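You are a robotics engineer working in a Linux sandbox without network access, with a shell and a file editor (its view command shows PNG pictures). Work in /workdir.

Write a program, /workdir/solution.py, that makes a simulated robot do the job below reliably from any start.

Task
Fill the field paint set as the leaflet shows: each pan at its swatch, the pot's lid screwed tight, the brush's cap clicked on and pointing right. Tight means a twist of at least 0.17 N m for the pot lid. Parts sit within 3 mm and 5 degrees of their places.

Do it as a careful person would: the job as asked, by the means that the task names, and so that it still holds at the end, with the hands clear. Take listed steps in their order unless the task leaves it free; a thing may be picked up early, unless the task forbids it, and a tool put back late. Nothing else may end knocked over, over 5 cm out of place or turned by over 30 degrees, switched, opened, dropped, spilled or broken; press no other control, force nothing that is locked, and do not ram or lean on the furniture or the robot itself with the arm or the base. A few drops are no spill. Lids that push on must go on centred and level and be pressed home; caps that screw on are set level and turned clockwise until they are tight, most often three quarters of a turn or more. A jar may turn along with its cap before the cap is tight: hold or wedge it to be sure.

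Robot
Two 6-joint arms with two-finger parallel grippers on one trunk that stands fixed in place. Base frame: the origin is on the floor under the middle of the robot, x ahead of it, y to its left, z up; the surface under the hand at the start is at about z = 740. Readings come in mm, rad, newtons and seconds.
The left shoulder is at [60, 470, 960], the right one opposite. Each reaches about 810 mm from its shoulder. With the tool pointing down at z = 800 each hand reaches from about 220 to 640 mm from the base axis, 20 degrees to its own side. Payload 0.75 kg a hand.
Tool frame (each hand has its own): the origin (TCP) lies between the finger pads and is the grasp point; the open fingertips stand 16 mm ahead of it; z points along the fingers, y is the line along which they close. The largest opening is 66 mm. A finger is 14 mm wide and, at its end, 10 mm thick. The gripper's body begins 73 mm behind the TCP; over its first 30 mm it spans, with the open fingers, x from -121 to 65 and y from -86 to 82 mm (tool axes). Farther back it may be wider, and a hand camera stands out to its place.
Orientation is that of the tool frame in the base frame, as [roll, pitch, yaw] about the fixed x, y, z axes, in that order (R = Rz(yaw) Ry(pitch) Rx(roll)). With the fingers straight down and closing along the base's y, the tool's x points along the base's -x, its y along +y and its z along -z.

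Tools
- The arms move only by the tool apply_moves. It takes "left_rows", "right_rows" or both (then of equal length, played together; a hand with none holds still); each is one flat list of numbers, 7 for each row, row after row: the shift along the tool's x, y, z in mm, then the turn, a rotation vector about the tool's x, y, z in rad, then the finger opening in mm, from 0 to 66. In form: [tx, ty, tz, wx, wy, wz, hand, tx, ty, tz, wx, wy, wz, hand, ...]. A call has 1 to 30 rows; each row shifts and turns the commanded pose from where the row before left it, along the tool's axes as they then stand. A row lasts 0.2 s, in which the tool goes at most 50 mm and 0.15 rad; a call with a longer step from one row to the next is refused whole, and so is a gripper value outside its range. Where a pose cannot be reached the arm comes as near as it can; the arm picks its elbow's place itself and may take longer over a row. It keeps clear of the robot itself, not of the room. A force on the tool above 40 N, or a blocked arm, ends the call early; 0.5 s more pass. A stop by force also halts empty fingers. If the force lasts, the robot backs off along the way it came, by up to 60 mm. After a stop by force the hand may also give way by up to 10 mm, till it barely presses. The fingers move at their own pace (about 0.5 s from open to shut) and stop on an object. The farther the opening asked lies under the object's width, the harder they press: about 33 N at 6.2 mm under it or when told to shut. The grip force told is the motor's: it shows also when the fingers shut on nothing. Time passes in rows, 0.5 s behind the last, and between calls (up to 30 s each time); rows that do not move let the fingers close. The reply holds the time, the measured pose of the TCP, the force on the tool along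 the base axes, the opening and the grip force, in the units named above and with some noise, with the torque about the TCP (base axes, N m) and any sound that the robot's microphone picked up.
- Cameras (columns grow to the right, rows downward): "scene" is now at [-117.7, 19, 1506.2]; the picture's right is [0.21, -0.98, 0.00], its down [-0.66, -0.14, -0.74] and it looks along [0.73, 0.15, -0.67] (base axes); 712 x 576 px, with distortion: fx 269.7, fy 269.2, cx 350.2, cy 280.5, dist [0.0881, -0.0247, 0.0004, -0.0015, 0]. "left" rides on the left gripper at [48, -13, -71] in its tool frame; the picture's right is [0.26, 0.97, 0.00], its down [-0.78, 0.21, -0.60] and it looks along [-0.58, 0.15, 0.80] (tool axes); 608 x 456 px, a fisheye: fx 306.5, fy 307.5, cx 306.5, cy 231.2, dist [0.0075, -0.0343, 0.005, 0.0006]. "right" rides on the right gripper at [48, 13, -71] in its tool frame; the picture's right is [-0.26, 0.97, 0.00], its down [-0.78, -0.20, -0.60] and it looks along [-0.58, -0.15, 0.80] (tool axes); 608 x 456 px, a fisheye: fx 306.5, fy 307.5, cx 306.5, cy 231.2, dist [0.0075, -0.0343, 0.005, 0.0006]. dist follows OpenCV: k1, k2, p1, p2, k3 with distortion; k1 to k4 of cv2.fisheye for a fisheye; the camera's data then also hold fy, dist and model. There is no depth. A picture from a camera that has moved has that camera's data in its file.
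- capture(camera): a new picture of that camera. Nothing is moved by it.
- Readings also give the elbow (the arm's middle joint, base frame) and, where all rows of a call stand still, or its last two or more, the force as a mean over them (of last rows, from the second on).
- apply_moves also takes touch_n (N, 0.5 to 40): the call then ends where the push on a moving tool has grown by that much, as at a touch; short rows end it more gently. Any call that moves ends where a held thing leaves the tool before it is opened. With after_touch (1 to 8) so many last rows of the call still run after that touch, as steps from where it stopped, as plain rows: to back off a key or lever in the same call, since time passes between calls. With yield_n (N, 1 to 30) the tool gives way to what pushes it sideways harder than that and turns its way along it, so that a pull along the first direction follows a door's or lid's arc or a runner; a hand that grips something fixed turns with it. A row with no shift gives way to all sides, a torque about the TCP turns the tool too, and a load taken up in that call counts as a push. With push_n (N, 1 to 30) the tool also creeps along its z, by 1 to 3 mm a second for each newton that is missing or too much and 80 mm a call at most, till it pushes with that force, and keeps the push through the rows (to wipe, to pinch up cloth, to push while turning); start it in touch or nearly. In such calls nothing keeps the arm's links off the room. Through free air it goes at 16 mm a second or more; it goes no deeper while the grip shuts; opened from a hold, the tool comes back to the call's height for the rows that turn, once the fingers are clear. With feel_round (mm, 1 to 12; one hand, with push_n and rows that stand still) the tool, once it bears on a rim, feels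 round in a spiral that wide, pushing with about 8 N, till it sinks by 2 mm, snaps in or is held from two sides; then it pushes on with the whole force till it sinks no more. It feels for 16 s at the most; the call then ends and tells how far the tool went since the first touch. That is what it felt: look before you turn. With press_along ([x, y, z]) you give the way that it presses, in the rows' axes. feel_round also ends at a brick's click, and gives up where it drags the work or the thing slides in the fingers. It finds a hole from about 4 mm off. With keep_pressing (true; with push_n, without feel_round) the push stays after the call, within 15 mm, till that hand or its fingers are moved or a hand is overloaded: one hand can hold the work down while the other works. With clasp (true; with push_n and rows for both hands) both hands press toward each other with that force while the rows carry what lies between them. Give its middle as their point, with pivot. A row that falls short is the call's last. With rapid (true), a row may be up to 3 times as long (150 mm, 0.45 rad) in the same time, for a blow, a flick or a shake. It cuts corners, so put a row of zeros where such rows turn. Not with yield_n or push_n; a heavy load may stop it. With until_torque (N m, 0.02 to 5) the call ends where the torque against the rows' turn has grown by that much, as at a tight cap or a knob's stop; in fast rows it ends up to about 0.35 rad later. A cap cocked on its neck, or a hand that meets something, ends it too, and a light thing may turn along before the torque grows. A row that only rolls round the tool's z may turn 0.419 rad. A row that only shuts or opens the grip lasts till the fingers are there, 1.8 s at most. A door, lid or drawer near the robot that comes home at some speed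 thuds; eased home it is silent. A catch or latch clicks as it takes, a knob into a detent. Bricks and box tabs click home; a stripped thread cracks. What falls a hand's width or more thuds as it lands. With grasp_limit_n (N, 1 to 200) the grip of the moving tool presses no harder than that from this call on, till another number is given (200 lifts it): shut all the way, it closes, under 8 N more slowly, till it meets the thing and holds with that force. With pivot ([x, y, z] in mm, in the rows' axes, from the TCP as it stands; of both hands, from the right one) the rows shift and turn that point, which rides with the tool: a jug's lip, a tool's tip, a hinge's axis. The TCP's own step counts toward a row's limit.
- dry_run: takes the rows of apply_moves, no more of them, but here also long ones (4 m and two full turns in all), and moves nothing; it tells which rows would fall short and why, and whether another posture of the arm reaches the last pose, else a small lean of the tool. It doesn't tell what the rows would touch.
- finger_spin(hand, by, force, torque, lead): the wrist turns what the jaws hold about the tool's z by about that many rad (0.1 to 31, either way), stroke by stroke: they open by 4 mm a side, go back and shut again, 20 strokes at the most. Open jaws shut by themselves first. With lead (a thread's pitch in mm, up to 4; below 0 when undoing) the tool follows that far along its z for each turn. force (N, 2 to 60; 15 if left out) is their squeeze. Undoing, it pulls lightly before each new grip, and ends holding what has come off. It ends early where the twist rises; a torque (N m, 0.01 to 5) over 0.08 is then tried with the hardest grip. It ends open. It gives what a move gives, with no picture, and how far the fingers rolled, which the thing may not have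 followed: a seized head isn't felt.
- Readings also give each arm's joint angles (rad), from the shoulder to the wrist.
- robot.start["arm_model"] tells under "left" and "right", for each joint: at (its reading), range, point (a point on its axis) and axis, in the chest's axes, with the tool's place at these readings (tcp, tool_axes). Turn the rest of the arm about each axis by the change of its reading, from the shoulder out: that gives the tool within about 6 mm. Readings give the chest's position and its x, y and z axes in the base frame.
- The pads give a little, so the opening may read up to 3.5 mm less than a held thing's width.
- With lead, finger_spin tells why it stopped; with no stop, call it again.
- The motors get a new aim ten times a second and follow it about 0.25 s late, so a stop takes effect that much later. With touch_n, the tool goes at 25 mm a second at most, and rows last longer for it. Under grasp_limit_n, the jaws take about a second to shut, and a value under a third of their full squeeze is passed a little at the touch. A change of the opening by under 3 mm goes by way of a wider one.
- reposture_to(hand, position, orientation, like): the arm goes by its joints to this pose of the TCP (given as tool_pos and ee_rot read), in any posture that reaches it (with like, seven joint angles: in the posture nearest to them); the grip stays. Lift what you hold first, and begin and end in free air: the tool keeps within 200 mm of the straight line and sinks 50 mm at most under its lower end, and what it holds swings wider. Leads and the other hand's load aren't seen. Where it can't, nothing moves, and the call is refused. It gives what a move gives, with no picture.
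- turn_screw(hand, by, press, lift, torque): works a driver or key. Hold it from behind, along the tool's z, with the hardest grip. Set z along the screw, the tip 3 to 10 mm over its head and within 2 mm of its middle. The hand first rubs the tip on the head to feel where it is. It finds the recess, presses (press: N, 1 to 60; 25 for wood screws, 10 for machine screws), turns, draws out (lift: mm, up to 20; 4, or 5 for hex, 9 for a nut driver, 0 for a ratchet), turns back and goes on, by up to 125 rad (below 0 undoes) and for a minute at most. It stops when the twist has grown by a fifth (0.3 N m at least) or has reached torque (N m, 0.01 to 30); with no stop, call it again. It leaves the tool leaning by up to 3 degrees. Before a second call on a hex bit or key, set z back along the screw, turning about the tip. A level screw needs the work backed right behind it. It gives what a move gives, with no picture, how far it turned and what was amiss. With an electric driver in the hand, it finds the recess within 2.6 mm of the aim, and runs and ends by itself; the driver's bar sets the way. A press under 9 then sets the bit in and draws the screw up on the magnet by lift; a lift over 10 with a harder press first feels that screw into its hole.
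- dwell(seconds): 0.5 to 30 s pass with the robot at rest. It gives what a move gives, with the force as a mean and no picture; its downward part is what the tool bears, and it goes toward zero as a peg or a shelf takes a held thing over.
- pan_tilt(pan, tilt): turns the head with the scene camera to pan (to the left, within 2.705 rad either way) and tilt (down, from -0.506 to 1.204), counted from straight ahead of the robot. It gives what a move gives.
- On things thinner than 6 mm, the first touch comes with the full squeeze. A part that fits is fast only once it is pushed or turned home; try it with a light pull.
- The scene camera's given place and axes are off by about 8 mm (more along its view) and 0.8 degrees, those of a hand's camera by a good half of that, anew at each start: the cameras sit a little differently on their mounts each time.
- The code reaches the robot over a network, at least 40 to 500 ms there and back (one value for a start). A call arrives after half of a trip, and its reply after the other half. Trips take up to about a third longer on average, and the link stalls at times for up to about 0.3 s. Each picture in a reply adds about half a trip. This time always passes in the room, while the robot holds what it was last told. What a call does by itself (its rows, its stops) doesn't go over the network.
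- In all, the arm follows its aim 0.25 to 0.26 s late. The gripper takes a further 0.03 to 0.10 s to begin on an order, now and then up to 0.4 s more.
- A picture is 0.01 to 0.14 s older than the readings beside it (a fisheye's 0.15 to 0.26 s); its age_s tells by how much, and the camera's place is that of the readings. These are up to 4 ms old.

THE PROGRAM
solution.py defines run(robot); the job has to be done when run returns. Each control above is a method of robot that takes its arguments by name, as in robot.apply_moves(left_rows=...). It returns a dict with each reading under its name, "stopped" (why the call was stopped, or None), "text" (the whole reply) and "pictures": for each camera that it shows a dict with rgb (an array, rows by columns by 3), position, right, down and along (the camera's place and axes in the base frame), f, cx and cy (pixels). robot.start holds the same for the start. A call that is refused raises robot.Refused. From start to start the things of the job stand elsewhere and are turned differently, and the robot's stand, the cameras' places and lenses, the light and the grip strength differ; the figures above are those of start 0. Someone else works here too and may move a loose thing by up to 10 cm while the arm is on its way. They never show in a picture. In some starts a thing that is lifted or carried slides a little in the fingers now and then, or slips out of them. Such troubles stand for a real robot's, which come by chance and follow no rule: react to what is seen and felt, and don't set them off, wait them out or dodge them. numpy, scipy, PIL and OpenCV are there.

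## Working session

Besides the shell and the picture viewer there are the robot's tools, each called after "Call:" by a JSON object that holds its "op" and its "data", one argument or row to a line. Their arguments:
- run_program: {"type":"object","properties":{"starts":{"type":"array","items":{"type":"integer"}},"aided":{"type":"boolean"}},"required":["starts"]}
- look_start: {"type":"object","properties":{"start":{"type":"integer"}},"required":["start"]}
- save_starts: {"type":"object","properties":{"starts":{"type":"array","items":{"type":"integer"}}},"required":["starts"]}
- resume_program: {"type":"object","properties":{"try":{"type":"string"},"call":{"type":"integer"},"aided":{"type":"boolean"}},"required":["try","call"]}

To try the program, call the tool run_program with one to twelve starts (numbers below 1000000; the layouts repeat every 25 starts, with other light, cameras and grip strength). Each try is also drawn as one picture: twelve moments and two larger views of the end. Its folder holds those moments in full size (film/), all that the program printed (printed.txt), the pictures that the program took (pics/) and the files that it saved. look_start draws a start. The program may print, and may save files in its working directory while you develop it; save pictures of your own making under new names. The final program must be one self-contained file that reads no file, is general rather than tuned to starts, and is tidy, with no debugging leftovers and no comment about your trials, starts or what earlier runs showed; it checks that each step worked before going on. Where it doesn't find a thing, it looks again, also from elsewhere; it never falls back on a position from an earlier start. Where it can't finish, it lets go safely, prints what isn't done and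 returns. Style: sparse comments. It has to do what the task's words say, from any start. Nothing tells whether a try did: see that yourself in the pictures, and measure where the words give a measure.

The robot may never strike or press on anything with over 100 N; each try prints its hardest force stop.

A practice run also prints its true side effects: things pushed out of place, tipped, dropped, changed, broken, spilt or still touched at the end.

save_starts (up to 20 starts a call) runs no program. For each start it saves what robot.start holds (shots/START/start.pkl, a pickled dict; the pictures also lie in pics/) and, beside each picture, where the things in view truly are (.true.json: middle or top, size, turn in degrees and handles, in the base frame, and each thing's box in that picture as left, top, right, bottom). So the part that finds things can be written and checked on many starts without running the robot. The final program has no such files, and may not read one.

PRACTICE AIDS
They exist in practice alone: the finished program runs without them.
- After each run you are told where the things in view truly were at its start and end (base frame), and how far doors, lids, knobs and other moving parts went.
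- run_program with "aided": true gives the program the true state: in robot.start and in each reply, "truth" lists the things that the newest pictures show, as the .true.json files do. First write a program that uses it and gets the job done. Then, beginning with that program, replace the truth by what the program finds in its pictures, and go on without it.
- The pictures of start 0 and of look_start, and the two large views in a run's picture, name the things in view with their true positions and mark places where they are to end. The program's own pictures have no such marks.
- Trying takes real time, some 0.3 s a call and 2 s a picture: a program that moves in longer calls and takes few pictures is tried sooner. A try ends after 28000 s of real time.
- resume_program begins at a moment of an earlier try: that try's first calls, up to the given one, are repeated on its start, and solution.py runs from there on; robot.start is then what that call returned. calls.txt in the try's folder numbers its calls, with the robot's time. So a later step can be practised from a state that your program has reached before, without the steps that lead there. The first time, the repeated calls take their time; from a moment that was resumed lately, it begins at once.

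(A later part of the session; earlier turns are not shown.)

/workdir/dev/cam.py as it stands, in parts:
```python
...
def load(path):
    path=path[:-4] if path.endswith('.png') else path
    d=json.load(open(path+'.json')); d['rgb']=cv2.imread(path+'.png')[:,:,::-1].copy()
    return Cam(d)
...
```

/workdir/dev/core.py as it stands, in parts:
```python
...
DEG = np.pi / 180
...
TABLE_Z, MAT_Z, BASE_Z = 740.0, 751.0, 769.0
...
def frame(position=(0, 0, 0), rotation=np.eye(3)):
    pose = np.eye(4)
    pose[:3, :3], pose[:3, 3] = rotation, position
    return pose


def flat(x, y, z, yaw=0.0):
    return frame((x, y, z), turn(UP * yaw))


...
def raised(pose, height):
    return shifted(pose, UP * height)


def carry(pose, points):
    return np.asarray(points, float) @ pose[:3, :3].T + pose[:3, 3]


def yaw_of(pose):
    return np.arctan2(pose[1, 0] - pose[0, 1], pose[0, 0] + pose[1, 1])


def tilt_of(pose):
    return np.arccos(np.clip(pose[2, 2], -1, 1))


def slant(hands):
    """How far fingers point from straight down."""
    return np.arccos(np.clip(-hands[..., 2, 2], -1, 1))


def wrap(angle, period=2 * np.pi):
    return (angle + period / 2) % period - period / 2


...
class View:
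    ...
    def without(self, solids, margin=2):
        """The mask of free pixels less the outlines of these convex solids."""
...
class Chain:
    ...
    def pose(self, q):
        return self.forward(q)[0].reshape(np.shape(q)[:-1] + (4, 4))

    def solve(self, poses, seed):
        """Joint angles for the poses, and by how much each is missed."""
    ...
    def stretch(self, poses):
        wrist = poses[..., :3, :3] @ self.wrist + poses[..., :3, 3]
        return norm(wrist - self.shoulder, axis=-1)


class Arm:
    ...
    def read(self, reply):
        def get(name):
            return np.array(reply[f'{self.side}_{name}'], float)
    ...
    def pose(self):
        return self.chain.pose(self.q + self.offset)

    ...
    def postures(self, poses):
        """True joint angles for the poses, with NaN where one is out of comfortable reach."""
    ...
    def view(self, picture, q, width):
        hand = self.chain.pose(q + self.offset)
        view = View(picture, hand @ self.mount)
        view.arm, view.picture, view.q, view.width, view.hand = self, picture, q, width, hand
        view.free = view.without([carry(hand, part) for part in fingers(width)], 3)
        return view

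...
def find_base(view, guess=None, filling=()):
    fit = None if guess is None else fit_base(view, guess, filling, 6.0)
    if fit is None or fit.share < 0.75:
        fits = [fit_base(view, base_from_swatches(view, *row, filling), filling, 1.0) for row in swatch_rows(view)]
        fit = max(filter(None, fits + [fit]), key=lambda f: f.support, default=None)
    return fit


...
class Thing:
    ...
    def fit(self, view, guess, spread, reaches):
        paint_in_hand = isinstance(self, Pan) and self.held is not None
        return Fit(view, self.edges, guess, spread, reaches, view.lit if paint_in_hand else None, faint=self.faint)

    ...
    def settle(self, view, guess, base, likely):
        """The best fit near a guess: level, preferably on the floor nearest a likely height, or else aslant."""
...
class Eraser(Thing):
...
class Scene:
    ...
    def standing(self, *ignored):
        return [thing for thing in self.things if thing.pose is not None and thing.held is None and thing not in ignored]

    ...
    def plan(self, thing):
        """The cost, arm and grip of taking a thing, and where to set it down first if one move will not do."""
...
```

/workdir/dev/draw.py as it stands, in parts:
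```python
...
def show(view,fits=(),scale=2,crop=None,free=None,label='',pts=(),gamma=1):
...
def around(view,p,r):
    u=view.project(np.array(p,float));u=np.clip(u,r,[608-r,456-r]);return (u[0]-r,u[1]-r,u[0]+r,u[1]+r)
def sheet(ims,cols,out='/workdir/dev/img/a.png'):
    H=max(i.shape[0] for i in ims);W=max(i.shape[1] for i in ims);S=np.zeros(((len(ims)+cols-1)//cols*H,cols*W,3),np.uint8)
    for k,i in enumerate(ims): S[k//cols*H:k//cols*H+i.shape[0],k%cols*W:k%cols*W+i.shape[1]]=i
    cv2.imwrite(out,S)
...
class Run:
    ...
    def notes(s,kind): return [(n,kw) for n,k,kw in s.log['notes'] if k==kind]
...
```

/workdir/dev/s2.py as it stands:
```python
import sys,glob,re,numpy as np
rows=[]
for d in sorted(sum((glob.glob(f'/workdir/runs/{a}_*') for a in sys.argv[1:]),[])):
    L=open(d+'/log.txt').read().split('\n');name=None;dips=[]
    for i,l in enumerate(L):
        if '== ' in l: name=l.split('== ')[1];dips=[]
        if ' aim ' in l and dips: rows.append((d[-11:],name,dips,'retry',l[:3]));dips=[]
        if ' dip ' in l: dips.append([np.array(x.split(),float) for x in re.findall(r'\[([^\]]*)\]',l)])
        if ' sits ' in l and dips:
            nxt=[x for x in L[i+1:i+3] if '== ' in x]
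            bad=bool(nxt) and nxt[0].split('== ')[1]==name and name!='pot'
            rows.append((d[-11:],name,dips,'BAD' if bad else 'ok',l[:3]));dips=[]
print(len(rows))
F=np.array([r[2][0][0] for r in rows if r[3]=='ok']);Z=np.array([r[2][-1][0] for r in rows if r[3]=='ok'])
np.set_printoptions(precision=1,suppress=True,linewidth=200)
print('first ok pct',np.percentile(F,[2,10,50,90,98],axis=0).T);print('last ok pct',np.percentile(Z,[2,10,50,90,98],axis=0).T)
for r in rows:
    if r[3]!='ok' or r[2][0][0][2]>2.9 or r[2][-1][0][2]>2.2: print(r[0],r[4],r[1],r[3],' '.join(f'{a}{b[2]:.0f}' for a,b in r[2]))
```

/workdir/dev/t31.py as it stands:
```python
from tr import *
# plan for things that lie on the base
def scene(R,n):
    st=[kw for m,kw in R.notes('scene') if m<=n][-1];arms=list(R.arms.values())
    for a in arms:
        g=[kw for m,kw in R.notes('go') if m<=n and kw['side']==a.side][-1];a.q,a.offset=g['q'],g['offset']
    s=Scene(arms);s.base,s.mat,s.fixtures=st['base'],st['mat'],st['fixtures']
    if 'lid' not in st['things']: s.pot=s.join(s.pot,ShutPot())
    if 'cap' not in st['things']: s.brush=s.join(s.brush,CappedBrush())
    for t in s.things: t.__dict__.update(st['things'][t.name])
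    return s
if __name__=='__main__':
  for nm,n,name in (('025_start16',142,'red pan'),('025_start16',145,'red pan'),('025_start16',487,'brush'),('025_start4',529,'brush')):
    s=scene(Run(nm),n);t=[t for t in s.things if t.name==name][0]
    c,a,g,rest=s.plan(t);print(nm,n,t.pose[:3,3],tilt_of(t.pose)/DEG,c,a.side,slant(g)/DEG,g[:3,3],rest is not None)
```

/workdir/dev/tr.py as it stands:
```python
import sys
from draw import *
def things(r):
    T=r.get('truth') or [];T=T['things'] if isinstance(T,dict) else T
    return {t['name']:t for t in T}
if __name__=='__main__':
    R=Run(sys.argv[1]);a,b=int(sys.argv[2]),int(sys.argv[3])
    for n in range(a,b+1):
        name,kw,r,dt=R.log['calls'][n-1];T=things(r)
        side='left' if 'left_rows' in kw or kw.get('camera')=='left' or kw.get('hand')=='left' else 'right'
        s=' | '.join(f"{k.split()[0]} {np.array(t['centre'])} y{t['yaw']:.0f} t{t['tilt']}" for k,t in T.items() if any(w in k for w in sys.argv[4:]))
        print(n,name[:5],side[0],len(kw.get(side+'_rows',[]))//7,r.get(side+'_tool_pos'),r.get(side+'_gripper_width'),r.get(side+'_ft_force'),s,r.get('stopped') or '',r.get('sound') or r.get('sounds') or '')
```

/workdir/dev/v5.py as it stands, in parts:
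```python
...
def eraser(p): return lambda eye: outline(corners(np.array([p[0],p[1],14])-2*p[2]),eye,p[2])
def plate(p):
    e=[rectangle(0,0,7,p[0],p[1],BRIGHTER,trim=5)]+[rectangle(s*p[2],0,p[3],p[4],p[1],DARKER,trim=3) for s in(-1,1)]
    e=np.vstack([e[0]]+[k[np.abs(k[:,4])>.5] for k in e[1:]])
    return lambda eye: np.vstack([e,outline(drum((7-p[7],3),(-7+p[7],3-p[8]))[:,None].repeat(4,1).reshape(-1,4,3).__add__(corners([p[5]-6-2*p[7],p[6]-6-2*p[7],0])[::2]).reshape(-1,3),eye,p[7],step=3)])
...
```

```bash
cd /workdir/dev; export OMP_NUM_THREADS=1 OPENBLAS_NUM_THREADS=1; cat > u1.py <<'EOF'
from t31 import *
s=scene(Run('028_start119'),231);t=s.eraser
c,a,g,rest=s.plan(t);print(t.pose[:3,3],yaw_of(t.pose)/DEG,tilt_of(t.pose)/DEG,c,a.side,slant(g)/DEG)
for h in (0,10,20,30,40,55):
    p=raised(t.pose@g,h);print(h,a.chain.stretch(p)-a.chain.reach,a.postures(p),a.chain.solve(p,a.chain.rest))
print(a.chain.range.T,a.chain.rest,a.offset)
EOF
timeout 100 python u1.py; grep -n "green" -A12 ../runs/028_start100/log.txt | sed -n '/== green/,$p' | head -40 | cut -c1-140
```

```text
[ 593.38 -271.92  739.17] 19.305869566657034 8.810594189444856 7.197428119462433 right 8.000000000000027
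0 -88.22765773298443 [[ 0.4   0.85  1.29 -0.18  0.77 -2.97]] (array([ 0.4 ,  0.85,  1.29, -0.18,  0.77,  3.32]), array([0.]))
10 -88.32387009557567 [[ 0.4   0.83  1.29 -0.18  0.79 -2.97]] (array([ 0.4 ,  0.83,  1.29, -0.18,  0.79,  3.31]), array([0.]))
20 -88.22685678930918 [[nan nan nan nan nan nan]] (array([ 0.4 ,  0.81,  1.29, -0.17,  0.8 ,  3.31]), array([0.]))
30 -87.93672640620298 [[nan nan nan nan nan nan]] (array([ 0.4 ,  0.8 ,  1.29, -0.17,  0.82,  3.3 ]), array([0.]))
40 -87.45380321925109 [[nan nan nan nan nan nan]] (array([ 0.4 ,  0.78,  1.28, -0.17,  0.84,  3.3 ]), array([0.]))
55 -86.36916689658858 [[nan nan nan nan nan nan]] (array([ 0.4 ,  0.75,  1.28, -0.16,  0.88,  3.29]), array([0.]))
[[-3.05 -1.82  0.03 -3.05 -1.83 -3.05]
 [ 3.05  1.22  3.11  3.05  2.2   3.05]] [0.88 0.15 1.37 0.   1.64 0.88] [ 0.01  0.   -0.01 -0.02  0.   -0.  ]
175:222  733s == green pan
176:222  734s   plan green pan left 45.94 lean 38.00 skew 0.44 [511.74 223.28]
177:224  741s     spot green pan [595.6    8.52 758.5 ] 89.02 0.26 1.00 1.00
178:224  743s   plan green pan left 43.32 lean 38.00 skew 0.44 [511.74 223.28]
179-226  747s     at grip [-4.58 -1.   -2.94] 5.14 [-0.2  1.2  2.1]
180:226  747s   TROUBLE the fingers did not get down beside the green pan
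181:228  751s == green pan
182:228  753s   plan green pan left 43.48 lean 38.00 skew 0.44 [511.74 223.28]
183:230  757s     spot green pan [595.91   8.21 758.53] 89.00 0.22 0.97 1.00
184:230  760s   plan green pan left 43.38 lean 38.00 skew 0.44 [511.74 223.28]
185-234  768s     aim [ 0.1  -1.04 -0.74] [-0.06 -0.07 -0.07]
186-234  768s     at grip [ 0.01 -0.88  0.93] -0.74 [-1.8  2.6  1.2]
187-235  769s     width 17.80 19.00
188-237  776s     held [-1.41 -0.82 -0.63] [ 0.77 -1.44  1.5 ] 0.83 1.00 237
189:237  776s   set down green pan [511.74 223.28 757.5 ] 135.00
190:244  791s     spot green pan [514.98 225.31 756.57] 135.50 0.46 0.97 1.00
191:244  791s == green pan
192:244  791s   plan green pan left 3.68 lean 8.00 skew 0.00 None
193:246  797s     spot green pan [514.39 223.77 757.12] 135.40 0.04 1.00 1.00
194:246  797s   plan green pan left 1.37 lean 8.00 skew 0.00 None
195-248  801s     at grip [0.37 0.02 0.87] -0.81 [-2.   1.   0.6]
196-249  803s     width 28.80 30.00
197-251  808s     held [-0.38 -0.2  -0.12] [ 0.97 -5.58  0.6 ] 0.93 1.00 251
198-253  815s     held [ 0.97 -0.4   0.51] [ 0.09  1.86 -0.05] 0.98 1.00 253
199-253  815s     base [389.98  90.25 768.75] -94.79 0.18 0.95 284
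200-254  818s     aim [ 0.23  1.04 -3.23] [ 0.37  0.14 -0.08]
201-255  821s     aim [-1.11  1.63 -1.19] [-0.04  0.16  0.07]
202-256  824s     aim [-0.38  1.42 -0.21] [ 0.35 -0.15 -0.2 ]
203-257  827s     dip [1.9  5.04 3.4 ] [-4.   9.   2.4] 6.84
204-258  831s     dip [3.29 5.04 1.45] [-0.7  2.6  6.6] 4.94
205-258  831s     deeper 3
206-259  837s     dip [2.17 0.09 1.14] [ 5.3 -7.4 -2.4] 4.72
--
210:265  855s   sits green pan [-0.2  -0.39  0.17] [ 0.11 -0.29  0.2 ] 1.00 1.00 265
211-265  855s == brown pan
212-265  855s   plan brown pan left 4.83 lean 8.00 skew 0.00 None
213-267  860s     spot brown pan [521.43 126.14 757.26] 90.32 0.12 1.00 1.00
214-267  860s   plan brown pan left 2.75 lean 8.00 skew 0.00 None
215-269  864s     at grip [-0.04  0.19 -0.07] 0.07 [ 0.8 -1.   1. ]
216-270  866s     width 29.10 30.00
```

```bash
cd /workdir/dev; for s in 100 123 104 103; do echo $s; grep -h "wring\|twist\|height\|holder" ../runs/028_start$s/log.txt | cut -c1-175; done; ls; cat /workdir/dev/NOTES* 2>/dev/null | head -50
```

```text
100
370 1200s    height 5.97
375 1239s     twist [-0.1 -0.7 10.3] [-0.12  0.06  0.02] pot [357.0, 15.0, 785.0] y151 t4 | lid [356.0, 14.0, 807.0] y99 t10
382 1264s    height 4.85
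387 1297s     twist [-2.9  4.   7.9] [0.11 0.01 0.05] pot [358.0, 15.0, 784.0] y142 t0 | lid [358.0, 15.0, 802.0] y140 t0
394 1324s    height 1.97
402 1354s     twist [-2.2  2.4  5. ] [ 0.08  0.09 -0.06] pot [357.0, 15.0, 784.0] y118 t0 | lid [357.0, 15.0, 800.0] y-94 t0
408 1375s    height 0.47
426 1440s     holder [-0.34 -0.68 -0.1 ] 40.10 [-2.98 -4.35  1.53] pot [415.0, 77.0, 863.0] y-75 t44 | lid [415.0, 88.0, 875.0] y61 t45
427 1443s     wring 0.23 20.40 20.50 40.10 pot [415.0, 77.0, 863.0] y-75 t44 | lid [416.0, 88.0, 875.0] y53 t44 
428 1445s     wring 0.18 19.80 20.30 39.80 pot [415.0, 77.0, 863.0] y-83 t44 | lid [416.0, 88.0, 875.0] y44 t44 
429 1449s     wring 0.27 20.20 19.90 39.30 pot [415.0, 77.0, 863.0] y-91 t44 | lid [416.0, 88.0, 875.0] y36 t44 
123
354 1088s    height 5.07
360 1121s     twist [-2.6 -3.  14.5] [-0.2   0.21  0.02] pot [358.0, -99.0, 784.0] y24 t0 | lid [358.0, -99.0, 802.0] y107 t0
367 1144s    height 2.27
373 1174s     twist [-1.1 -1.5  6.3] [-0.11  0.   -0.11] pot [358.0, -99.0, 784.0] y6 t1 | lid [358.0, -99.0, 800.0] y-120 t1
379 1192s    height 0.39
392 1243s     holder [ 0.36 -0.14  0.23] 39.80 [-3.09  4.19  0.52] pot [415.0, -84.0, 857.0] y-76 t46 | lid [415.0, -96.0, 868.0] y161 t46
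393 1245s     wring 0.21 21.30 20.70 39.60 pot [414.0, -84.0, 856.0] y-79 t45 | lid [414.0, -96.0, 867.0] y155 t45 
394 1248s     wring 0.21 21.00 21.10 39.10 pot [414.0, -84.0, 856.0] y-89 t45 | lid [414.0, -96.0, 867.0] y148 t45 
395 1251s     wring 0.27 20.90 21.10 39.10 pot [414.0, -84.0, 855.0] y-92 t45 | lid [414.0, -96.0, 867.0] y141 t45 
104
396 1184s    height 5.02
402 1216s     twist [-3.9 -5.7 15.3] [-0.24  0.06  0.01] pot [371.0, -18.0, 784.0] y-42 t1 | lid [371.0, -18.0, 802.0] y-43 t1
409 1237s    height 2.31
414 1262s     twist [-0.8  1.2  5.7] [-0.11 -0.02 -0.02] pot [371.0, -19.0, 785.0] y-58 t3 | lid [371.0, -20.0, 801.0] y97 t3
420 1280s    height 0.54
433 1330s     holder [ 0.45  0.64 -0.71] 39.60 [-2.72  4.16  1.61] pot [403.0, -79.0, 861.0] y-152 t44 | lid [403.0, -90.0, 872.0] y8 t44
434 1333s     wring 0.14 33.10 32.70 39.60 pot [402.0, -79.0, 860.0] y-152 t44 | lid [403.0, -91.0, 872.0] y3 t44 
435 1335s     wring 0.33 32.40 33.70 39.60 pot [402.0, -80.0, 861.0] y-152 t44 | lid [403.0, -91.0, 872.0] y-2 t44 
436 1338s     wring 0.67 33.50 33.10 39.60 pot [402.0, -80.0, 861.0] y-152 t44 | lid [403.0, -91.0, 872.0] y-7 t44 
103
316  940s    height 5.31
322  972s     twist [-1.3 -4.5 11.9] [-0.1   0.07  0.06] pot [354.0, -92.0, 784.0] y-18 t0 | lid [354.0, -92.0, 802.0] y33 t0
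329  995s    height 2.41
334 1018s     twist [-1.4 -0.8  6.4] [ 0.   -0.08 -0.03] pot [354.0, -92.0, 784.0] y-49 t0 | lid [354.0, -92.0, 800.0] y150 t0
340 1038s    height 0.73
353 1090s     holder [0.66 0.75 1.03] 39.60 [-2.6   3.21  0.57] pot [414.0, -85.0, 858.0] y-159 t45 | lid [414.0, -97.0, 870.0] y38 t45
354 1092s     wring 0.24 28.30 28.30 39.60 pot [414.0, -85.0, 857.0] y-159 t45 | lid [414.0, -97.0, 869.0] y31 t45 
355 1095s     wring 0.33 28.00 27.80 39.60 pot [414.0, -85.0, 857.0] y-159 t45 | lid [414.0, -96.0, 869.0] y25 t45 
356 1098s     wring 0.34 28.10 28.30 39.60 pot [413.0, -85.0, 857.0] y-162 t44 | lid [413.0, -96.0, 869.0] y18 t44 
__pycache__
basefit.pkl
basefit.py
build.py
calib0.py
cam.py
cases.pkl
core.py
d1.py
d2.py
d3.py
draw.py
e1.py
e2.py
e3.py
e4.py
e5.py
ed1.py
ed2.py
er_025_start1.pkl
er_025_start2.pkl
f1.py
f2.py
fing0.py
fing1.py
fric.pkl
fric.py
fric2.py
h1.py
h2.py
h3.py
h4.py
h5.py
h6.py
h7.py
hooks.py
img
kin.py
l5.py
l6.py
lag.pkl
mot.py
o1.txt
o2.txt
p1.py
p2.py
p3.py
p4.py
p5.py
plot.py
rect0.py
s1.py
s2.py
s3.pkl
s3.py
s4.py
s5.py
sheet.py
src
src_026
sub.py
t1.py
t10.py
t11.py
t12.py
t13.py
t14.py
t15.py
t16.py
t17.py
t18.py
t2.py
t20.py
t21.py
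t22.py
t3.py
t30.py
t31.py
t4.py
t5.py
t6.py
t7.py
t8.py
t9.py
tr.py
truth.py
u1.py
v1.py
v10.py
v11.py
v12.py
v13.py
v14.py
v15.py
v16.py
v17.py
v18.py
v2.py
v3.py
v4.py
v5.py
v6.py
v7.py
v8.py
v9.py
vv.py
x1.py
x10.py
x11.py
x12.py
x13.py
x14.py
x2.py
x3.py
x4.py
x5.py
x6.py
x7.py
x8.py
x9.py
```

```bash
cd /workdir/dev; export OMP_NUM_THREADS=1 OPENBLAS_NUM_THREADS=1; cat > u2.py <<'EOF'
from draw import *
import re,sys
for d in sorted(glob.glob('/workdir/runs/02[68]_*')):
    R=Run(d.split('/')[-1]);L=open(d+'/log.txt').read().split('\n');C=R.log['calls']
    out={}
    for side in('left','right'):
        X=[]
        for n,g in R.notes('go'):
            if g['side']!=side or g['touching'] or C[n-1][0]!='apply_moves': continue
            r=C[n-1][2];z=Rotation.from_euler('xyz',r[side+'_ee_rot']).as_matrix()[:,2]
            X.append((g['way'][5]*R.arms[side].chain.clockwise,-z@r[side+'_moment']))
        X=np.array(X);p=X[X[:,0]>.9,1];m=X[X[:,0]<-.9,1]
        out[side]=(p.mean(),m.mean(),p.std())
    W=[l for l in L if ' wring ' in l];n=int(W[0][:4].split()[0]);side='left' if 'left_rows' in C[n-1][1] else 'right'
    def rel(n):
        for k in range(n,0,-1):
            T=C[k-1][2].get('truth') or [];T=T['things'] if isinstance(T,dict) else T;T={t['name']:t for t in T}
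            if 'water pot' in T and 'pot lid' in T and T['water pot']['tilt']<6: return T['pot lid']['yaw']-T['water pot']['yaw'],T['pot lid']['centre'][2]-T['water pot']['centre'][2]
    a,b=rel(n),rel(len(C))
    print(d[-12:],side[0],'fric+ %.3f - %.3f sd %.3f'%out[side],'turned %.1f'%wrap(a[0]-b[0],360),'dz %.1f %.1f'%(a[1],b[1]),'grip',W[-1].split()[4:6],[l.split()[3] for l in W])
EOF
timeout 280 python u2.py; python - <<'EOF'
import pickle
L=pickle.load(open('/workdir/runs/028_start100/log.pkl','rb'))
T=L['calls'][428][2]['truth'];T=T['things'] if isinstance(T,dict) else T
print([t for t in T if 'pot' in t['name']]); print(L['calls'][428][2]['text'])
EOF
```

```text
026_start101 r fric+ -0.001 - 0.000 sd 0.021 turned 21.0 dz 17.0 16.0 grip ['33.30', '32.90'] ['0.20', '0.34', '0.40']
026_start102 r fric+ -0.002 - 0.003 sd 0.022 turned 18.0 dz 17.0 16.0 grip ['32.60', '33.10'] ['0.28', '0.34', '0.22']
026_start105 r fric+ 0.008 - -0.003 sd 0.022 turned 16.0 dz 17.0 16.0 grip ['31.30', '32.10'] ['0.28', '0.31', '0.29']
026_start106 r fric+ 0.006 - 0.001 sd 0.021 turned 19.0 dz 17.0 16.0 grip ['33.30', '32.90'] ['0.28', '0.28', '0.62']
026_start107 r fric+ -0.000 - -0.003 sd 0.020 turned 19.0 dz 17.0 16.0 grip ['31.40', '31.40'] ['0.23', '0.39', '0.74']
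026_start109 r fric+ 0.005 - 0.000 sd 0.021 turned 19.0 dz 17.0 16.0 grip ['33.00', '33.40'] ['0.27', '0.25', '0.32']
026_start110 r fric+ -0.000 - -0.001 sd 0.024 turned 13.0 dz 16.0 16.0 grip ['21.90', '21.70'] ['0.21', '0.28', '0.35']
026_start111 r fric+ 0.000 - -0.002 sd 0.023 turned 19.0 dz 17.0 16.0 grip ['31.00', '31.00'] ['0.20', '0.32', '0.33']
026_start112 r fric+ -0.002 - -0.001 sd 0.022 turned 21.0 dz 16.0 16.0 grip ['29.30', '29.20'] ['0.22', '0.30', '0.67']
026_start114 r fric+ 0.003 - 0.004 sd 0.019 turned 20.0 dz 16.0 16.0 grip ['33.00', '33.00'] ['0.25', '0.35', '0.24']
026_start115 r fric+ -0.002 - 0.003 sd 0.018 turned 19.0 dz 17.0 16.0 grip ['23.00', '22.90'] ['0.25', '0.36', '0.47']
026_start117 r fric+ 0.003 - 0.002 sd 0.021 turned 20.0 dz 17.0 16.0 grip ['33.00', '33.20'] ['0.23', '0.35', '0.31']
028_start100 l fric+ -0.001 - -0.002 sd 0.021 turned 11.0 dz 17.0 16.0 grip ['20.20', '19.90'] ['0.23', '0.18', '0.27']
028_start103 r fric+ -0.005 - 0.003 sd 0.026 turned 18.0 dz 17.0 16.0 grip ['28.10', '28.30'] ['0.24', '0.33', '0.34']
028_start104 r fric+ -0.001 - -0.005 sd 0.023 turned 21.0 dz 17.0 16.0 grip ['33.50', '33.10'] ['0.14', '0.33', '0.67']
028_start108 r fric+ 0.008 - 0.005 sd 0.022 turned 15.0 dz 17.0 16.0 grip ['29.60', '30.30'] ['0.33', '0.33']
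028_start113 r fric+ -0.001 - 0.002 sd 0.023 turned 13.0 dz 16.0 16.0 grip ['33.00', '32.90'] ['0.30', '0.34']
028_start116 r fric+ -0.002 - 0.005 sd 0.021 turned 15.0 dz 16.0 16.0 grip ['25.70', '25.70'] ['0.28', '0.37']
028_start118 r fric+ 0.001 - 0.001 sd 0.023 turned 19.0 dz 17.0 16.0 grip ['21.00', '21.10'] ['0.26', '0.30', '0.37']
028_start119 r fric+ -0.001 - 0.001 sd 0.019 turned 19.0 dz 17.0 16.0 grip ['26.70', '26.50'] ['0.25', '0.33', '0.57']
028_start120 r fric+ -0.004 - 0.000 sd 0.024 turned 21.0 dz 17.0 16.0 grip ['32.80', '32.80'] ['0.25', '0.33', '0.43']
028_start121 r fric+ 0.001 - 0.003 sd 0.019 turned 20.0 dz 17.0 16.0 grip ['33.40', '33.50'] ['0.23', '0.27', '0.35']
028_start122 r fric+ -0.005 - 0.001 sd 0.026 turned 20.0 dz 17.0 16.0 grip ['32.90', '32.80'] ['0.23', '0.28', '0.30']
028_start123 r fric+ 0.006 - -0.001 sd 0.019 turned 12.0 dz 17.0 16.0 grip ['20.90', '21.10'] ['0.21', '0.21', '0.27']
[{'name': 'water pot', 'centre': [415.0, 77.0, 863.0], 'size': [42.0, 42.0, 40.0], 'yaw': -91.0, 'tilt': 44, 'foot_top_z': [834.0, 892.0]}, {'name': 'pot lid', 'centre': [416.0, 88.0, 875.0], 'size': [44.0, 44.0, 12.0], 'yaw': 36.0, 'tilt': 44, 'foot_top_z': [849.0, 900.0]}]
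time_s: 980.8
left_tool_pos: [418.3, 101.4, 888.4]
left_ee_rot: [2.374, -0.288, -0.239]
left_ft_force: [3.1, -2.2, -2.9]
left_mean force: [2.19, -1.78, -1.99]
left_moment: [0.03, 0.26, 0.12]
left_gripper_width: 42.8
left_gripper_force: 20.2
left_joint angles: [0.569, 0.428, 0.0, 1.796, 1.108, 0.719, 2.55]
left_elbow: [212.3, 372.9, 1211.5]
right_tool_pos: [424.6, 67.9, 868.1]
right_ee_rot: [3.044, 0.826, -1.69]
right_ft_force: [-2.8, -2.4, 2.2]
right_mean force: [-2.08, -1.71, 1.93]
right_moment: [-0.04, -0.17, -0.16]
right_gripper_width: 39.3
right_gripper_force: 19.9
right_joint angles: [0.817, 0.82, 0.0, 1.155, 0.892, 0.717, -1.241]
right_elbow: [239.8, -279.5, 1121.9]
left joints allow a turn about the tool's z of: [5.585, -0.524]
chest position: [-0.0, -0.1, 960.1]
chest axes: [[1.0, 0.0, 0.0], [0.0, 1.0, 0.0], [0.0, 0.0, 1.0]]
head pan, tilt: [0.241, 0.717]
```

```bash
cd /workdir/dev; export OMP_NUM_THREADS=1 OPENBLAS_NUM_THREADS=1; timeout 100 python s2.py 028 | cut -c1-200; timeout 200 python s3.py 028 | cut -c1-200; grep -h "deeper" ../runs/028*/log.txt | awk '{print $NF}' | sort | uniq -c; for x in "108 yellow" "113 mixing" "116 eraser"; do set -- $x; echo "## $x"; sed -n "/== $2/,\$p" ../runs/028_start$1/log.txt | head -34 | grep -v " aim \| base " | cut -c1-130; done
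```

```text
165
first ok pct [[0.4 1.2 2.  3.2 3.6]
 [0.6 1.4 2.2 3.1 3.8]
 [0.7 1.1 2.  2.9 3.9]]
last ok pct [[-2.1 -1.4 -0.2  0.5  1.2]
 [-2.2 -1.4 -0.2  0.7  1.3]
 [-1.  -0.4  0.7  1.8  2.2]]
28_start100  83 orange pan ok [3.7 1.5 2.1]4 [3.5 0.3 1.9]7 [ 0.5 -1.2  2.6]-2 [ 0.5 -1.2  2.2]-2
28_start100 265 green pan ok [1.9 5.  3.4]2 [3.3 5.  1.4]7 [2.2 0.1 1.1]-2 [ 1.4 -0.5  0.6]4 [-1.8 -1.7  1.3]-1
28_start100 309 eraser ok [2.  2.2 3. ]4 [2.4 1.9 2.8]4 [3.3 1.2 0.5]7 [2.1 0.7 1.1]-1 [-1.2 -1.   1.9]-2
28_start103 104 red pan ok [5.2 0.2 4.1]2 [5.2 0.2 2.7]7 [1.2 0.6 1.2]1 [0.9 0.6 1.3]2 [0.5 0.6 0.9]2
28_start103 163 blue pan ok [1.2 1.9 3.2]2 [1.6 1.7 0.5]2 [ 0.   0.4 -1. ]2 [-0.2  0.1 -1.1]1 [-0.4 -0.3 -1.3]2
28_start103 235 brown pan ok [3.2 2.6 3.7]2 [2.9 2.4 1.4]4 [0.9 0.4 0.5]-1 [ 0.1 -1.   0.7]-2 [-0.3 -1.3  0.5]-1
28_start104 236 teal pan ok [-0.2  2.5  4.7]-0 [1.2 3.6 1.7]6 [ 0.7  1.1 -0.2]2 [ 0.2  0.9 -0.2]2 [ 0.2  0.5 -0.1]1
28_start104 349 mixing plate ok [2.6 3.2 2.9]1 [2.6 3.1 0.9]2 [0.3 0.9 0.1]-3 [-0.2 -0.9 -0.5]-2
28_start108  61 yellow pan BAD [2.4 2.3 3.3]0 [2.4 2.8 2.8]3 [0.4 2.2 2.4]4 [0.3 2.  2.1]4 [0.2 0.9 2.2]0
28_start108 278 mixing plate retry [1.4 2.5 1.9]1 [0.3 2.  1.3]2 [0.2 1.9 1.2]3 [0.2 1.8 0.1]6
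28_start113 242 eraser ok [3.2 1.8 3.1]1 [3.1 1.5 1. ]5 [2.3 0.4 0.6]5 [-0.3  0.1  1. ]-3 [-0.5 -0.2  0.7]-1
28_start113 264 mixing plate BAD [2.2 2.1 1.4]2 [0.3 0.7 0.3]-0 [0.1 0.4 0.3]-2 [-0.8 -1.1 -0.9]3
28_start113 302 pot ok [1.8 1.1 2.4]2 [ 0.2 -0.4  1.3]7 [ 0.4 -0.5  1.3]1 [-0.1 -0.7  2.6]-1
28_start116  79 yellow pan ok [3.2 2.6 3. ]2 [3.4 2.  3. ]5 [3.  0.9 3. ]6 [2.5 0.  2.6]11 [ 1.1 -0.1  0.9]5
28_start116 210 teal pan ok [1.1 1.6 1.1]2 [0.7 0.3 2.5]-2 [0.9 0.6 1.1]1 [-0.1 -0.5  2.7]-2
28_start116 300 eraser BAD [3.6 2.6 1.6]1 [ 0.1  0.1 -0.7]-2 [-0.4 -0.2 -0.6]-0
28_start116 318 eraser retry [1.8 2.  2.4]2 [-0.1  2.   2.1]2 [-0.1  1.7  2.1]-1 [-0.9  0.1  3.1]-0
28_start118 183 pink pan ok [1.6 2.1 1.8]6 [-0.1  0.3  1.2]0 [0.2 0.7 0.3]0 [-0.2  0.3  2.2]-2
28_start118 244 teal pan ok [3.6 3.3 3.2]1 [2.9 2.2 2.1]4 [0.4 0.6 0.2]-1 [-1.6 -2.7  1.1]-2
28_start118 295 brown pan ok [3.6 2.9 3. ]1 [4.1 2.  1.7]3 [0.7 0.4 0.2]-3 [0.1 0.2 0.9]-3 [-1.9 -1.5  2.2]-1
28_start118 336 mixing plate ok [3.4 3.3 3.2]0 [2.7 2.  1. ]-0 [0.9 0.7 0.4]-1 [0.1 0.5 0.6]-2 [-0.3 -0.1 -1.1]6
28_start119  64 yellow pan ok [-0.1  2.7  4.5]1 [0.7 2.8 1.8]3 [-0.2  2.   1.8]2 [-0.9  0.4  2.2]-1 [-1.  -0.3 -0.1]-1
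28_start119 188 teal pan ok [1.4 2.7 3.1]2 [ 0.9  3.2 -0.7]2 [-0.7  3.3 -0.9]6 [-0.7  3.1 -0.8]1 [-0.5  1.3 -0.6]-1
28_start121 180 blue pan retry [2.  2.2 3.6]6 [1.9 3.3 3.6]5 [1.8 3.6 3.7]6 [1.1 3.9 3.5]7 [1.  3.9 3.4]11
28_start121 189 blue pan retry [2.5 3.1 3.9]5 [2.1 3.9 3.1]13 [2.  4.  3.3]5 [1.4 4.3 3.1]10 [0.1 4.  3.2]7
28_start121 241 teal pan ok [3.2 3.8 3.2]4 [4.1 4.  2.8]5 [1.5 1.4 2.6]-1 [-1.5 -1.   2.6]-2 [-0.7 -0.9  0.2]4
28_start121 334 mixing plate ok [1.5 1.6 3.9]4 [ 2.1  1.9 -0.1]3 [ 1.3  0.2 -1.1]-2 [ 1.   0.1 -0.7]-2 [-1.9 -1.7  0.4]-3
28_start122  63 yellow pan retry [1.8 2.5 3. ]3 [1.5 3.1 2.9]7 [0.1 4.4 2.8]4 [0.6 3.9 1.4]8 [1.3 3.4 0. ]8
28_start122 117 orange pan retry [2.7 1.7 2. ]2 [-0.4  1.7  2.7]1 [-0.6  1.   2.3]-3 [-0.8  0.9  3.2]-1
28_start122 198 purple pan retry [2.4 2.9 1.7]2 [-0.4 -0.7  2.9]3 [-1.9 -2.2  3.8]5 [-1.9 -2.3  3.5]9
28_start123 259 brown pan ok [3.2 2.5 3.4]2 [4.6 3.1 2.6]1 [ 1.4  0.5 -0.1]-1 [-1.4 -2.3  1.7]-2 [-1.4 -2.2  1.3]3
    114 0
      9 1.50
     44 3
## 108 yellow
 42  191s == yellow pan
 42  192s   plan yellow pan right 14.76 lean 24.00 skew 0.00 None
 44  199s     spot yellow pan [537.17 -30.76 758.22] 99.25 0.08 1.00 1.00
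 44  200s   plan yellow pan right 11.92 lean 24.00 skew 0.00 None
 46  203s     at grip [ 2.21 -0.12  0.34] -1.21 [-5.2 -4.6  2. ]
 47  205s     width 17.70 19.00
 49  209s     held [-1.18 -0.04 -0.66] [-0.28 -0.8  -0.29] 0.83 1.00 49
 51  214s     held [-0.02  0.1   0.01] [0.02 0.18 0.09] 0.90 1.00 51
 53  218s     dip [2.42 2.28 3.31] [0.2 1.4 0.5] 4.61
 54  221s     dip [2.37 2.79 2.79] [-4.  -7.3  3.1] 4.07
 54  221s     deeper 0
 55  225s     dip [0.37 2.21 2.41] [ -3.1 -11.2   4.4] 3.63
 56  230s     dip [0.35 1.99 2.06] [ 1.3 -1.8  4.5] 3.34
 57  234s     dip [0.22 0.93 2.19] [ 0.7 -1.5  0.5] 3.46
 61  242s   sits yellow pan [0.16 0.33 2.72] [10.19 -0.14 -0.02] 1.00 1.00 61
 61  242s == yellow pan
 61  242s   plan yellow pan left 3.89 lean 13.28 skew 0.00 None
 64  253s     spot yellow pan [374.85  34.77 772.2 ] -91.50 0.14 1.00 1.00
 64  253s   plan yellow pan left 1.58 lean 8.07 skew 0.00 None
 66  256s     at grip [-0.36  0.11  0.29] -0.34 [-1.9  3.9  1. ]
 67  259s     width 29.30 30.00
 69  265s     held [-1.15  0.11 -0.67] [-0.7  -1.3  -0.34] 0.98 1.00 69
 71  269s     held [-0.13  0.01 -0.06] [-0.53 -2.4   0.22] 0.93 1.00 71
 73  274s     dip [3.65 2.89 1.08] [-0.4  1.2  3. ] 5.02
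 73  274s     deeper 3
 74  280s     dip [2.19 0.78 1.54] [ 5.2 -7.9 -0.2] 5.59
 75  284s     dip [1.52 0.07 2.75] [ 4. -7.  0.] 6.79
 76  290s     dip [ 1.43 -0.19  1.32] [ 2.4 -4.6  5.9] 5.36
## 113 mixing
242  725s == mixing plate
242  725s   plan mixing plate left 3.32 lean 0.00 skew 0.00 None
245  735s     spot mixing plate [406.94 172.69 757.82] 135.60 0.24 0.96 1.00
245  735s   plan mixing plate left 0.84 lean 0.00 skew 0.00 None
250  742s     at grip [-1.64 -1.42 -0.71] 0.71 [-1.4  1.3  1.8]
251  744s     width 47.10 48.00
253  750s     held [-0.09 -0.03 -0.05] [ 0.04 -0.12  0.19] 0.83 0.92 253
255  756s     held [-0.05  0.07 -0.05] [-0.   -0.11 -0.07] 0.87 0.92 255
257  762s     dip [2.22 2.12 1.37] [-0.2  0.8  1.6] 6.13
257  762s     deeper 3
258  767s     dip [0.33 0.66 0.27] [ 4.2 -5.8 -0.3] 5.19
259  772s     dip [0.15 0.41 0.27] [ 4.2 -6.5 -2.4] 5.34
260  777s     dip [-0.75 -1.1  -0.86] [ 2.2 -2.8  2.8] 4.13
264  785s   sits mixing plate [-2.84  0.55  1.3 ] [-0.55  1.16 -0.01] 0.60 1.00 264
264  785s == mixing plate
264  785s   plan mixing plate left 2.52 lean 1.35 skew 0.00 None
266  790s     spot mixing plate [305.48  11.46 771.27] -87.93 0.20 1.00 1.00
266  790s   plan mixing plate left 2.53 lean 0.20 skew 0.00 None
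268  794s     at grip [-0.75  0.25 -0.9 ] 0.90 [ 0.  -0.7  0.7]
269  797s     width 47.10 48.00
271  803s     held [-0.2  -0.01  0.08] [ 0.1  0.1 -0. ] 0.89 0.92 271
273  808s     held [-0.03  0.02  0.05] [ 0.06  0.02 -0.01] 0.87 0.92 273
276  816s     dip [1.76 2.25 0.82] [0.  0.5 2.5] 5.70
276  816s     deeper 3
277  821s     dip [ 0.16  0.95 -0.52] [ 3.3 -4.7 -0.6] 4.63
278  825s     dip [-0.1   0.69 -0.65] [ 4.4 -6.   3. ] 4.48
## 116 eraser
250  736s == eraser
250  737s   plan eraser left 3.88 lean 16.00 skew 0.00 None
252  742s     spot eraser [477.79 219.23 758.14] 119.29 0.04 0.20 1.00
252  743s   seek eraser
281  821s   plan eraser right 3.10 lean 8.00 skew 0.00 None
283  828s     spot eraser [ 286.68 -224.63  753.09] 107.69 22.60 1.00 1.00
283  828s   plan eraser right 3.67 lean 16.00 skew 0.00 None
285  833s     spot eraser [ 286.45 -224.14  754.65] 107.84 26.39 0.94 1.00
285  833s   plan eraser right 3.16 lean 16.00 skew 0.00 None
287  837s     at grip [0.59 0.54 0.87] -1.00 [0.5 0.9 2.1]
288  839s     width 23.00 24.00
290  844s     held [-1.6  -1.03  2.46] [ 0.6 -2.2 -0.7] 0.91 0.56 290
292  851s     held [ 0.09  0.06 -0.06] [-0.03  0.04  0.04] 0.91 0.56 292
294  856s     dip [3.6  2.57 1.6 ] [-0.1 -0.9  0.9] 7.28
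294  856s     deeper 3
295  860s     dip [ 0.07  0.15 -0.71] [ 5.1  4.8 -1.5] 5.02
296  863s     dip [-0.44 -0.24 -0.61] [ 4.1  5.6 -0.4] 5.12
300  870s   sits eraser [ 2.05 -1.65  2.75] [-8.55  0.23 -0.12] 0.62 1.00 300
300  870s == eraser
300  870s   plan eraser right 2.75 lean 0.23 skew 0.00 NoneTraceback (most recent call last):
  File "/workdir/dev/s3.py", line 12, in <module>
    g=G[dips[k][0]];c=R.arms[g['side']].chain
        ~~~~^^^
IndexError: list index out of range
```

```bash
cd /workdir/dev; export OMP_NUM_THREADS=1 OPENBLAS_NUM_THREADS=1; grep -E "^ ?(255|264|266|273) " ../runs/028_start113/log.txt | cut -c1-130; grep -E "^ ?(292|300|302|303) " ../runs/028_start116/log.txt | cut -c1-130;  cat tr.py; timeout 100 python tr.py 028_start113 255 266 plate;  timeout 100 python tr.py 028_start113 255 266 base; timeout 100 python tr.py 028_start116 292 303 eraser; timeout 100 python tr.py 028_start116 292 303 base; cat v16.py
```

```text
255  756s     held [-0.05  0.07 -0.05] [-0.   -0.11 -0.07] 0.87 0.92 255
255  756s     base [338.3  -47.82 769.06] -88.00 0.15 0.86 475
264  785s   sits mixing plate [-2.84  0.55  1.3 ] [-0.55  1.16 -0.01] 0.60 1.00 264
264  785s == mixing plate
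264  785s   plan mixing plate left 2.52 lean 1.35 skew 0.00 None
266  790s     base [336.19 -46.22 769.2 ] -87.89 0.16 0.84 652
266  790s     spot mixing plate [305.48  11.46 771.27] -87.93 0.20 1.00 1.00
266  790s   plan mixing plate left 2.53 lean 0.20 skew 0.00 None
273  808s     held [-0.03  0.02  0.05] [ 0.06  0.02 -0.01] 0.87 0.92 273
273  808s     base [336.28 -46.36 769.42] -87.81 0.18 0.86 478
292  851s     held [ 0.09  0.06 -0.06] [-0.03  0.04  0.04] 0.91 0.56 292
292  851s     base [393.13  -7.85 768.95] -90.80 0.48 0.92 332
300  870s     base [392.9   -7.95 768.76] -90.79 0.50 0.84 534
300  870s   sits eraser [ 2.05 -1.65  2.75] [-8.55  0.23 -0.12] 0.62 1.00 300
300  870s == eraser
300  870s   plan eraser right 2.75 lean 0.23 skew 0.00 None
302  874s     base [393.15  -7.97 768.91] -90.83 0.52 0.80 513
302  874s     spot eraser [362.93 -27.79 773.33] -91.99 18.06 0.92 1.00
302  875s   plan eraser right 1.65 lean 22.12 skew 0.02 None
import sys
from draw import *
def things(r):
    T=r.get('truth') or [];T=T['things'] if isinstance(T,dict) else T
    return {t['name']:t for t in T}
if __name__=='__main__':
    R=Run(sys.argv[1]);a,b=int(sys.argv[2]),int(sys.argv[3])
    for n in range(a,b+1):
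        name,kw,r,dt=R.log['calls'][n-1];T=things(r)
        side='left' if 'left_rows' in kw or kw.get('camera')=='left' or kw.get('hand')=='left' else 'right'
        s=' | '.join(f"{k.split()[0]} {np.array(t['centre'])} y{t['yaw']:.0f} t{t['tilt']}" for k,t in T.items() if any(w in k for w in sys.argv[4:]))
        print(n,name[:5],side[0],len(kw.get(side+'_rows',[]))//7,r.get(side+'_tool_pos'),r.get(side+'_gripper_width'),r.get(side+'_ft_force'),s,r.get('stopped') or '',r.get('sound') or r.get('sounds') or '')
255 captu l 0 None None None mixing [312.   6. 800.] y-88 t6  
256 apply l 7 [306.7, -1.0, 801.4] 47.1 [-1.4, 4.5, -0.1] mixing [312.   3. 782.] y-89 t6  
257 apply l 6 [306.6, -0.3, 795.5] 47.1 [-0.2, 0.8, 1.6] mixing [312.   4. 776.] y-89 t6  
258 apply l 8 [305.3, 2.0, 794.8] 47.1 [4.2, -5.8, -0.3] mixing [310.   6. 775.] y-88 t6  
259 apply l 8 [304.9, 2.3, 795.1] 47.1 [4.2, -6.5, -2.4] mixing [310.   6. 776.] y-88 t6  
260 apply l 8 [303.5, 3.0, 793.7] 47.1 [2.2, -2.8, 2.8] mixing [308.   7. 774.] y-88 t6  
261 apply l 2 [301.7, 4.3, 791.6] 54.1 [0.8, -0.4, 0.3] mixing [309.   7. 771.] y-88 t0  
262 apply l 4 [301.9, 2.7, 806.3] 54.1 [0.8, -0.7, -3.3] mixing [309.   7. 771.] y-88 t0  
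263 apply l 4 [300.8, 2.6, 827.7] 65.9 [0.3, 0.5, -2.2] mixing [309.   7. 771.] y-88 t0  
264 captu l 0 None None None mixing [309.   7. 771.] y-88 t0  
265 apply l 4 [307.5, 4.5, 832.2] 65.9 [-2.6, 4.2, 0.0] mixing [309.   7. 771.] y-88 t0  
266 captu l 0 None None None mixing [309.   7. 771.] y-88 t0  
255 captu l 0 None None None paint [341. -52. 760.] y-88 t0  
256 apply l 7 [306.7, -1.0, 801.4] 47.1 [-1.4, 4.5, -0.1] paint [341. -52. 760.] y-88 t0  
257 apply l 6 [306.6, -0.3, 795.5] 47.1 [-0.2, 0.8, 1.6] paint [341. -52. 760.] y-88 t0  
258 apply l 8 [305.3, 2.0, 794.8] 47.1 [4.2, -5.8, -0.3] paint [341. -52. 760.] y-88 t0  
259 apply l 8 [304.9, 2.3, 795.1] 47.1 [4.2, -6.5, -2.4] paint [341. -52. 760.] y-88 t0  
260 apply l 8 [303.5, 3.0, 793.7] 47.1 [2.2, -2.8, 2.8] paint [339. -51. 760.] y-88 t0  
261 apply l 2 [301.7, 4.3, 791.6] 54.1 [0.8, -0.4, 0.3] paint [339. -50. 760.] y-88 t0  
262 apply l 4 [301.9, 2.7, 806.3] 54.1 [0.8, -0.7, -3.3] paint [339. -50. 760.] y-88 t0  
263 apply l 4 [300.8, 2.6, 827.7] 65.9 [0.3, 0.5, -2.2] paint [339. -50. 760.] y-88 t0  
264 captu l 0 None None None paint [339. -50. 760.] y-88 t0  
265 apply l 4 [307.5, 4.5, 832.2] 65.9 [-2.6, 4.2, 0.0] paint [339. -50. 760.] y-88 t0  
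266 captu l 0 None None None paint [339. -50. 760.] y-88 t0  
292 captu r 0 None None None grey [357. -25. 801.] y90 t6  
293 apply r 7 [359.9, -27.5, 796.5] 23.0 [-3.7, -4.3, 0.0] grey [358. -23. 785.] y90 t6  
294 apply r 6 [359.8, -25.4, 791.8] 23.0 [-0.1, -0.9, 0.9] grey [358. -21. 780.] y90 t7  
295 apply r 9 [357.3, -29.0, 789.6] 23.0 [5.1, 4.8, -1.5] grey [356. -25. 778.] y89 t7  
296 apply r 7 [356.9, -29.5, 789.7] 23.0 [4.1, 5.6, -0.4] grey [355. -25. 778.] y89 t7  
297 apply r 2 [356.5, -29.5, 790.0] 30.3 [3.2, 2.4, -1.7] grey [355. -25. 776.] y89 t0  
298 apply r 4 [357.0, -28.9, 804.3] 30.3 [2.5, 1.1, -2.8] grey [355. -25. 776.] y89 t0  
299 apply r 4 [357.0, -29.3, 824.0] 66.2 [0.5, -0.7, -3.2] grey [355. -25. 776.] y89 t0  
300 captu r 0 None None None grey [355. -25. 776.] y89 t0  
301 apply r 6 [359.7, -27.4, 827.6] 66.2 [-3.3, -5.2, 0.4] grey [355. -25. 776.] y89 t0  
302 captu r 0 None None None grey [355. -25. 776.] y89 t0  
303 apply r 5 [360.1, -26.8, 801.2] 33.1 [-1.2, -0.6, 1.8] grey [355. -25. 776.] y89 t0  
292 captu r 0 None None None paint [386.  -5. 760.] y-90 t0  
293 apply r 7 [359.9, -27.5, 796.5] 23.0 [-3.7, -4.3, 0.0] paint [386.  -5. 760.] y-90 t0  
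294 apply r 6 [359.8, -25.4, 791.8] 23.0 [-0.1, -0.9, 0.9] paint [386.  -5. 760.] y-90 t0  
295 apply r 9 [357.3, -29.0, 789.6] 23.0 [5.1, 4.8, -1.5] paint [386.  -5. 760.] y-90 t0  
296 apply r 7 [356.9, -29.5, 789.7] 23.0 [4.1, 5.6, -0.4] paint [386.  -5. 760.] y-90 t0  
297 apply r 2 [356.5, -29.5, 790.0] 30.3 [3.2, 2.4, -1.7] paint [386.  -5. 760.] y-90 t0  
298 apply r 4 [357.0, -28.9, 804.3] 30.3 [2.5, 1.1, -2.8] paint [386.  -5. 760.] y-90 t0  
299 apply r 4 [357.0, -29.3, 824.0] 66.2 [0.5, -0.7, -3.2] paint [386.  -5. 760.] y-90 t0  
300 captu r 0 None None None paint [386.  -5. 760.] y-90 t0  
301 apply r 6 [359.7, -27.4, 827.6] 66.2 [-3.3, -5.2, 0.4] paint [386.  -5. 760.] y-90 t0  
302 captu r 0 None None None paint [386.  -5. 760.] y-90 t0  
303 apply r 5 [360.1, -26.8, 801.2] 33.1 [-1.2, -0.6, 1.8] paint [386.  -5. 760.] y-90 t0  
from tr import *
ims=[]
for a in sys.argv[1:]:
    nm,name,calls=a.split(':');R=Run(nm);name=name.replace('_',' ')
    for n in map(int,calls.split(',')):
        kind,kw=[(k,kw) for m,k,kw in R.log['notes'] if m==n and k in('held','sits') and kw['name']==name][0]
        v=R.view(n);th=[t for t in Scene([]).things+[ShutPot()] if t.name==name][0]
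        if kind!='sits': th.held=1
        f=th.fit(v,kw['pose'],(.1,.1,.1,.002,.002,.004),(2,2))
        d=norm(v.eye-kw['pose'][:3,3]);r=int(max(th.size)*307/d*0.85)
        ims.append(show(v,[f],scale=150/r,crop=around(v,kw['pose'][:3,3],r),label=f'{nm[4:]} {n} {kind} {f.share:.2f}',gamma=1))
sheet(ims[:12],4)
```

```bash
cd /workdir/dev; export OMP_NUM_THREADS=1 OPENBLAS_NUM_THREADS=1; cat > u3.py <<'EOF'
from t31 import *
ims=[]
R=Run('028_start116')
for n in (290,292,300):
    kind,kw=[(k,kw) for m,k,kw in R.log['notes'] if m==n and k in('held','sits')][0]
    v=R.view(n);th=Eraser()
    f=th.fit(v,kw['pose'],(.1,.1,.1,.002,.002,.004),(2,2))
    ims.append(show(v,[f],scale=2.5,crop=around(v,kw['pose'][:3,3],75),label=f'{n} {kind} {f.share:.2f}'))
s=scene(R,302);v=R.view(302)
for fl in (BASE_Z,):
    pose=s.base@s.eraser.seat@frame((2,-3,5));f=th.fit(v,pose,(5,5,1.2,.008,.008,.15),(7,5,3,2,2));print(f.pose[:3,3],f.share,f.quality)
    ims.append(show(v,[f],scale=2.5,crop=around(v,pose[:3,3],75),label=f'level {f.share:.2f}'))
f=th.settle(v,s.eraser.pose,s.base,s.eraser.pose[2,3]-7);print(f.pose[:3,3],f.share,f.quality,tilt_of(f.pose)/DEG)
ims.append(show(v,[f],scale=2.5,crop=around(v,pose[:3,3],75),label=f'settle {f.share:.2f}'))
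R=Run('028_start113');s=scene(R,264);v=R.view(264)
v.free=v.without([carry(s.base@s.plate.seat,s.plate.solid)],4)
g=flat(*s.base[:2,3],BASE_Z,yaw_of(s.base));print(find_base(v,g,[t for t in s.standing() if t.placed]));fb=v.last_base;print(fb.share,fb.support,fb.pose[:3,3])
ims.append(show(v,[fb],scale=.8))
sheet(ims,3)
EOF
timeout 100 python u3.py
```

```text
[361.64 -26.76 775.94] 0.8513513513513513 0.7556294139317528
[363.01 -27.23 773.01] 1.0 0.8657467094146287 9.93944224966536
None
0.5164520743919886 361 [336.47 -41.61 769.43]
```

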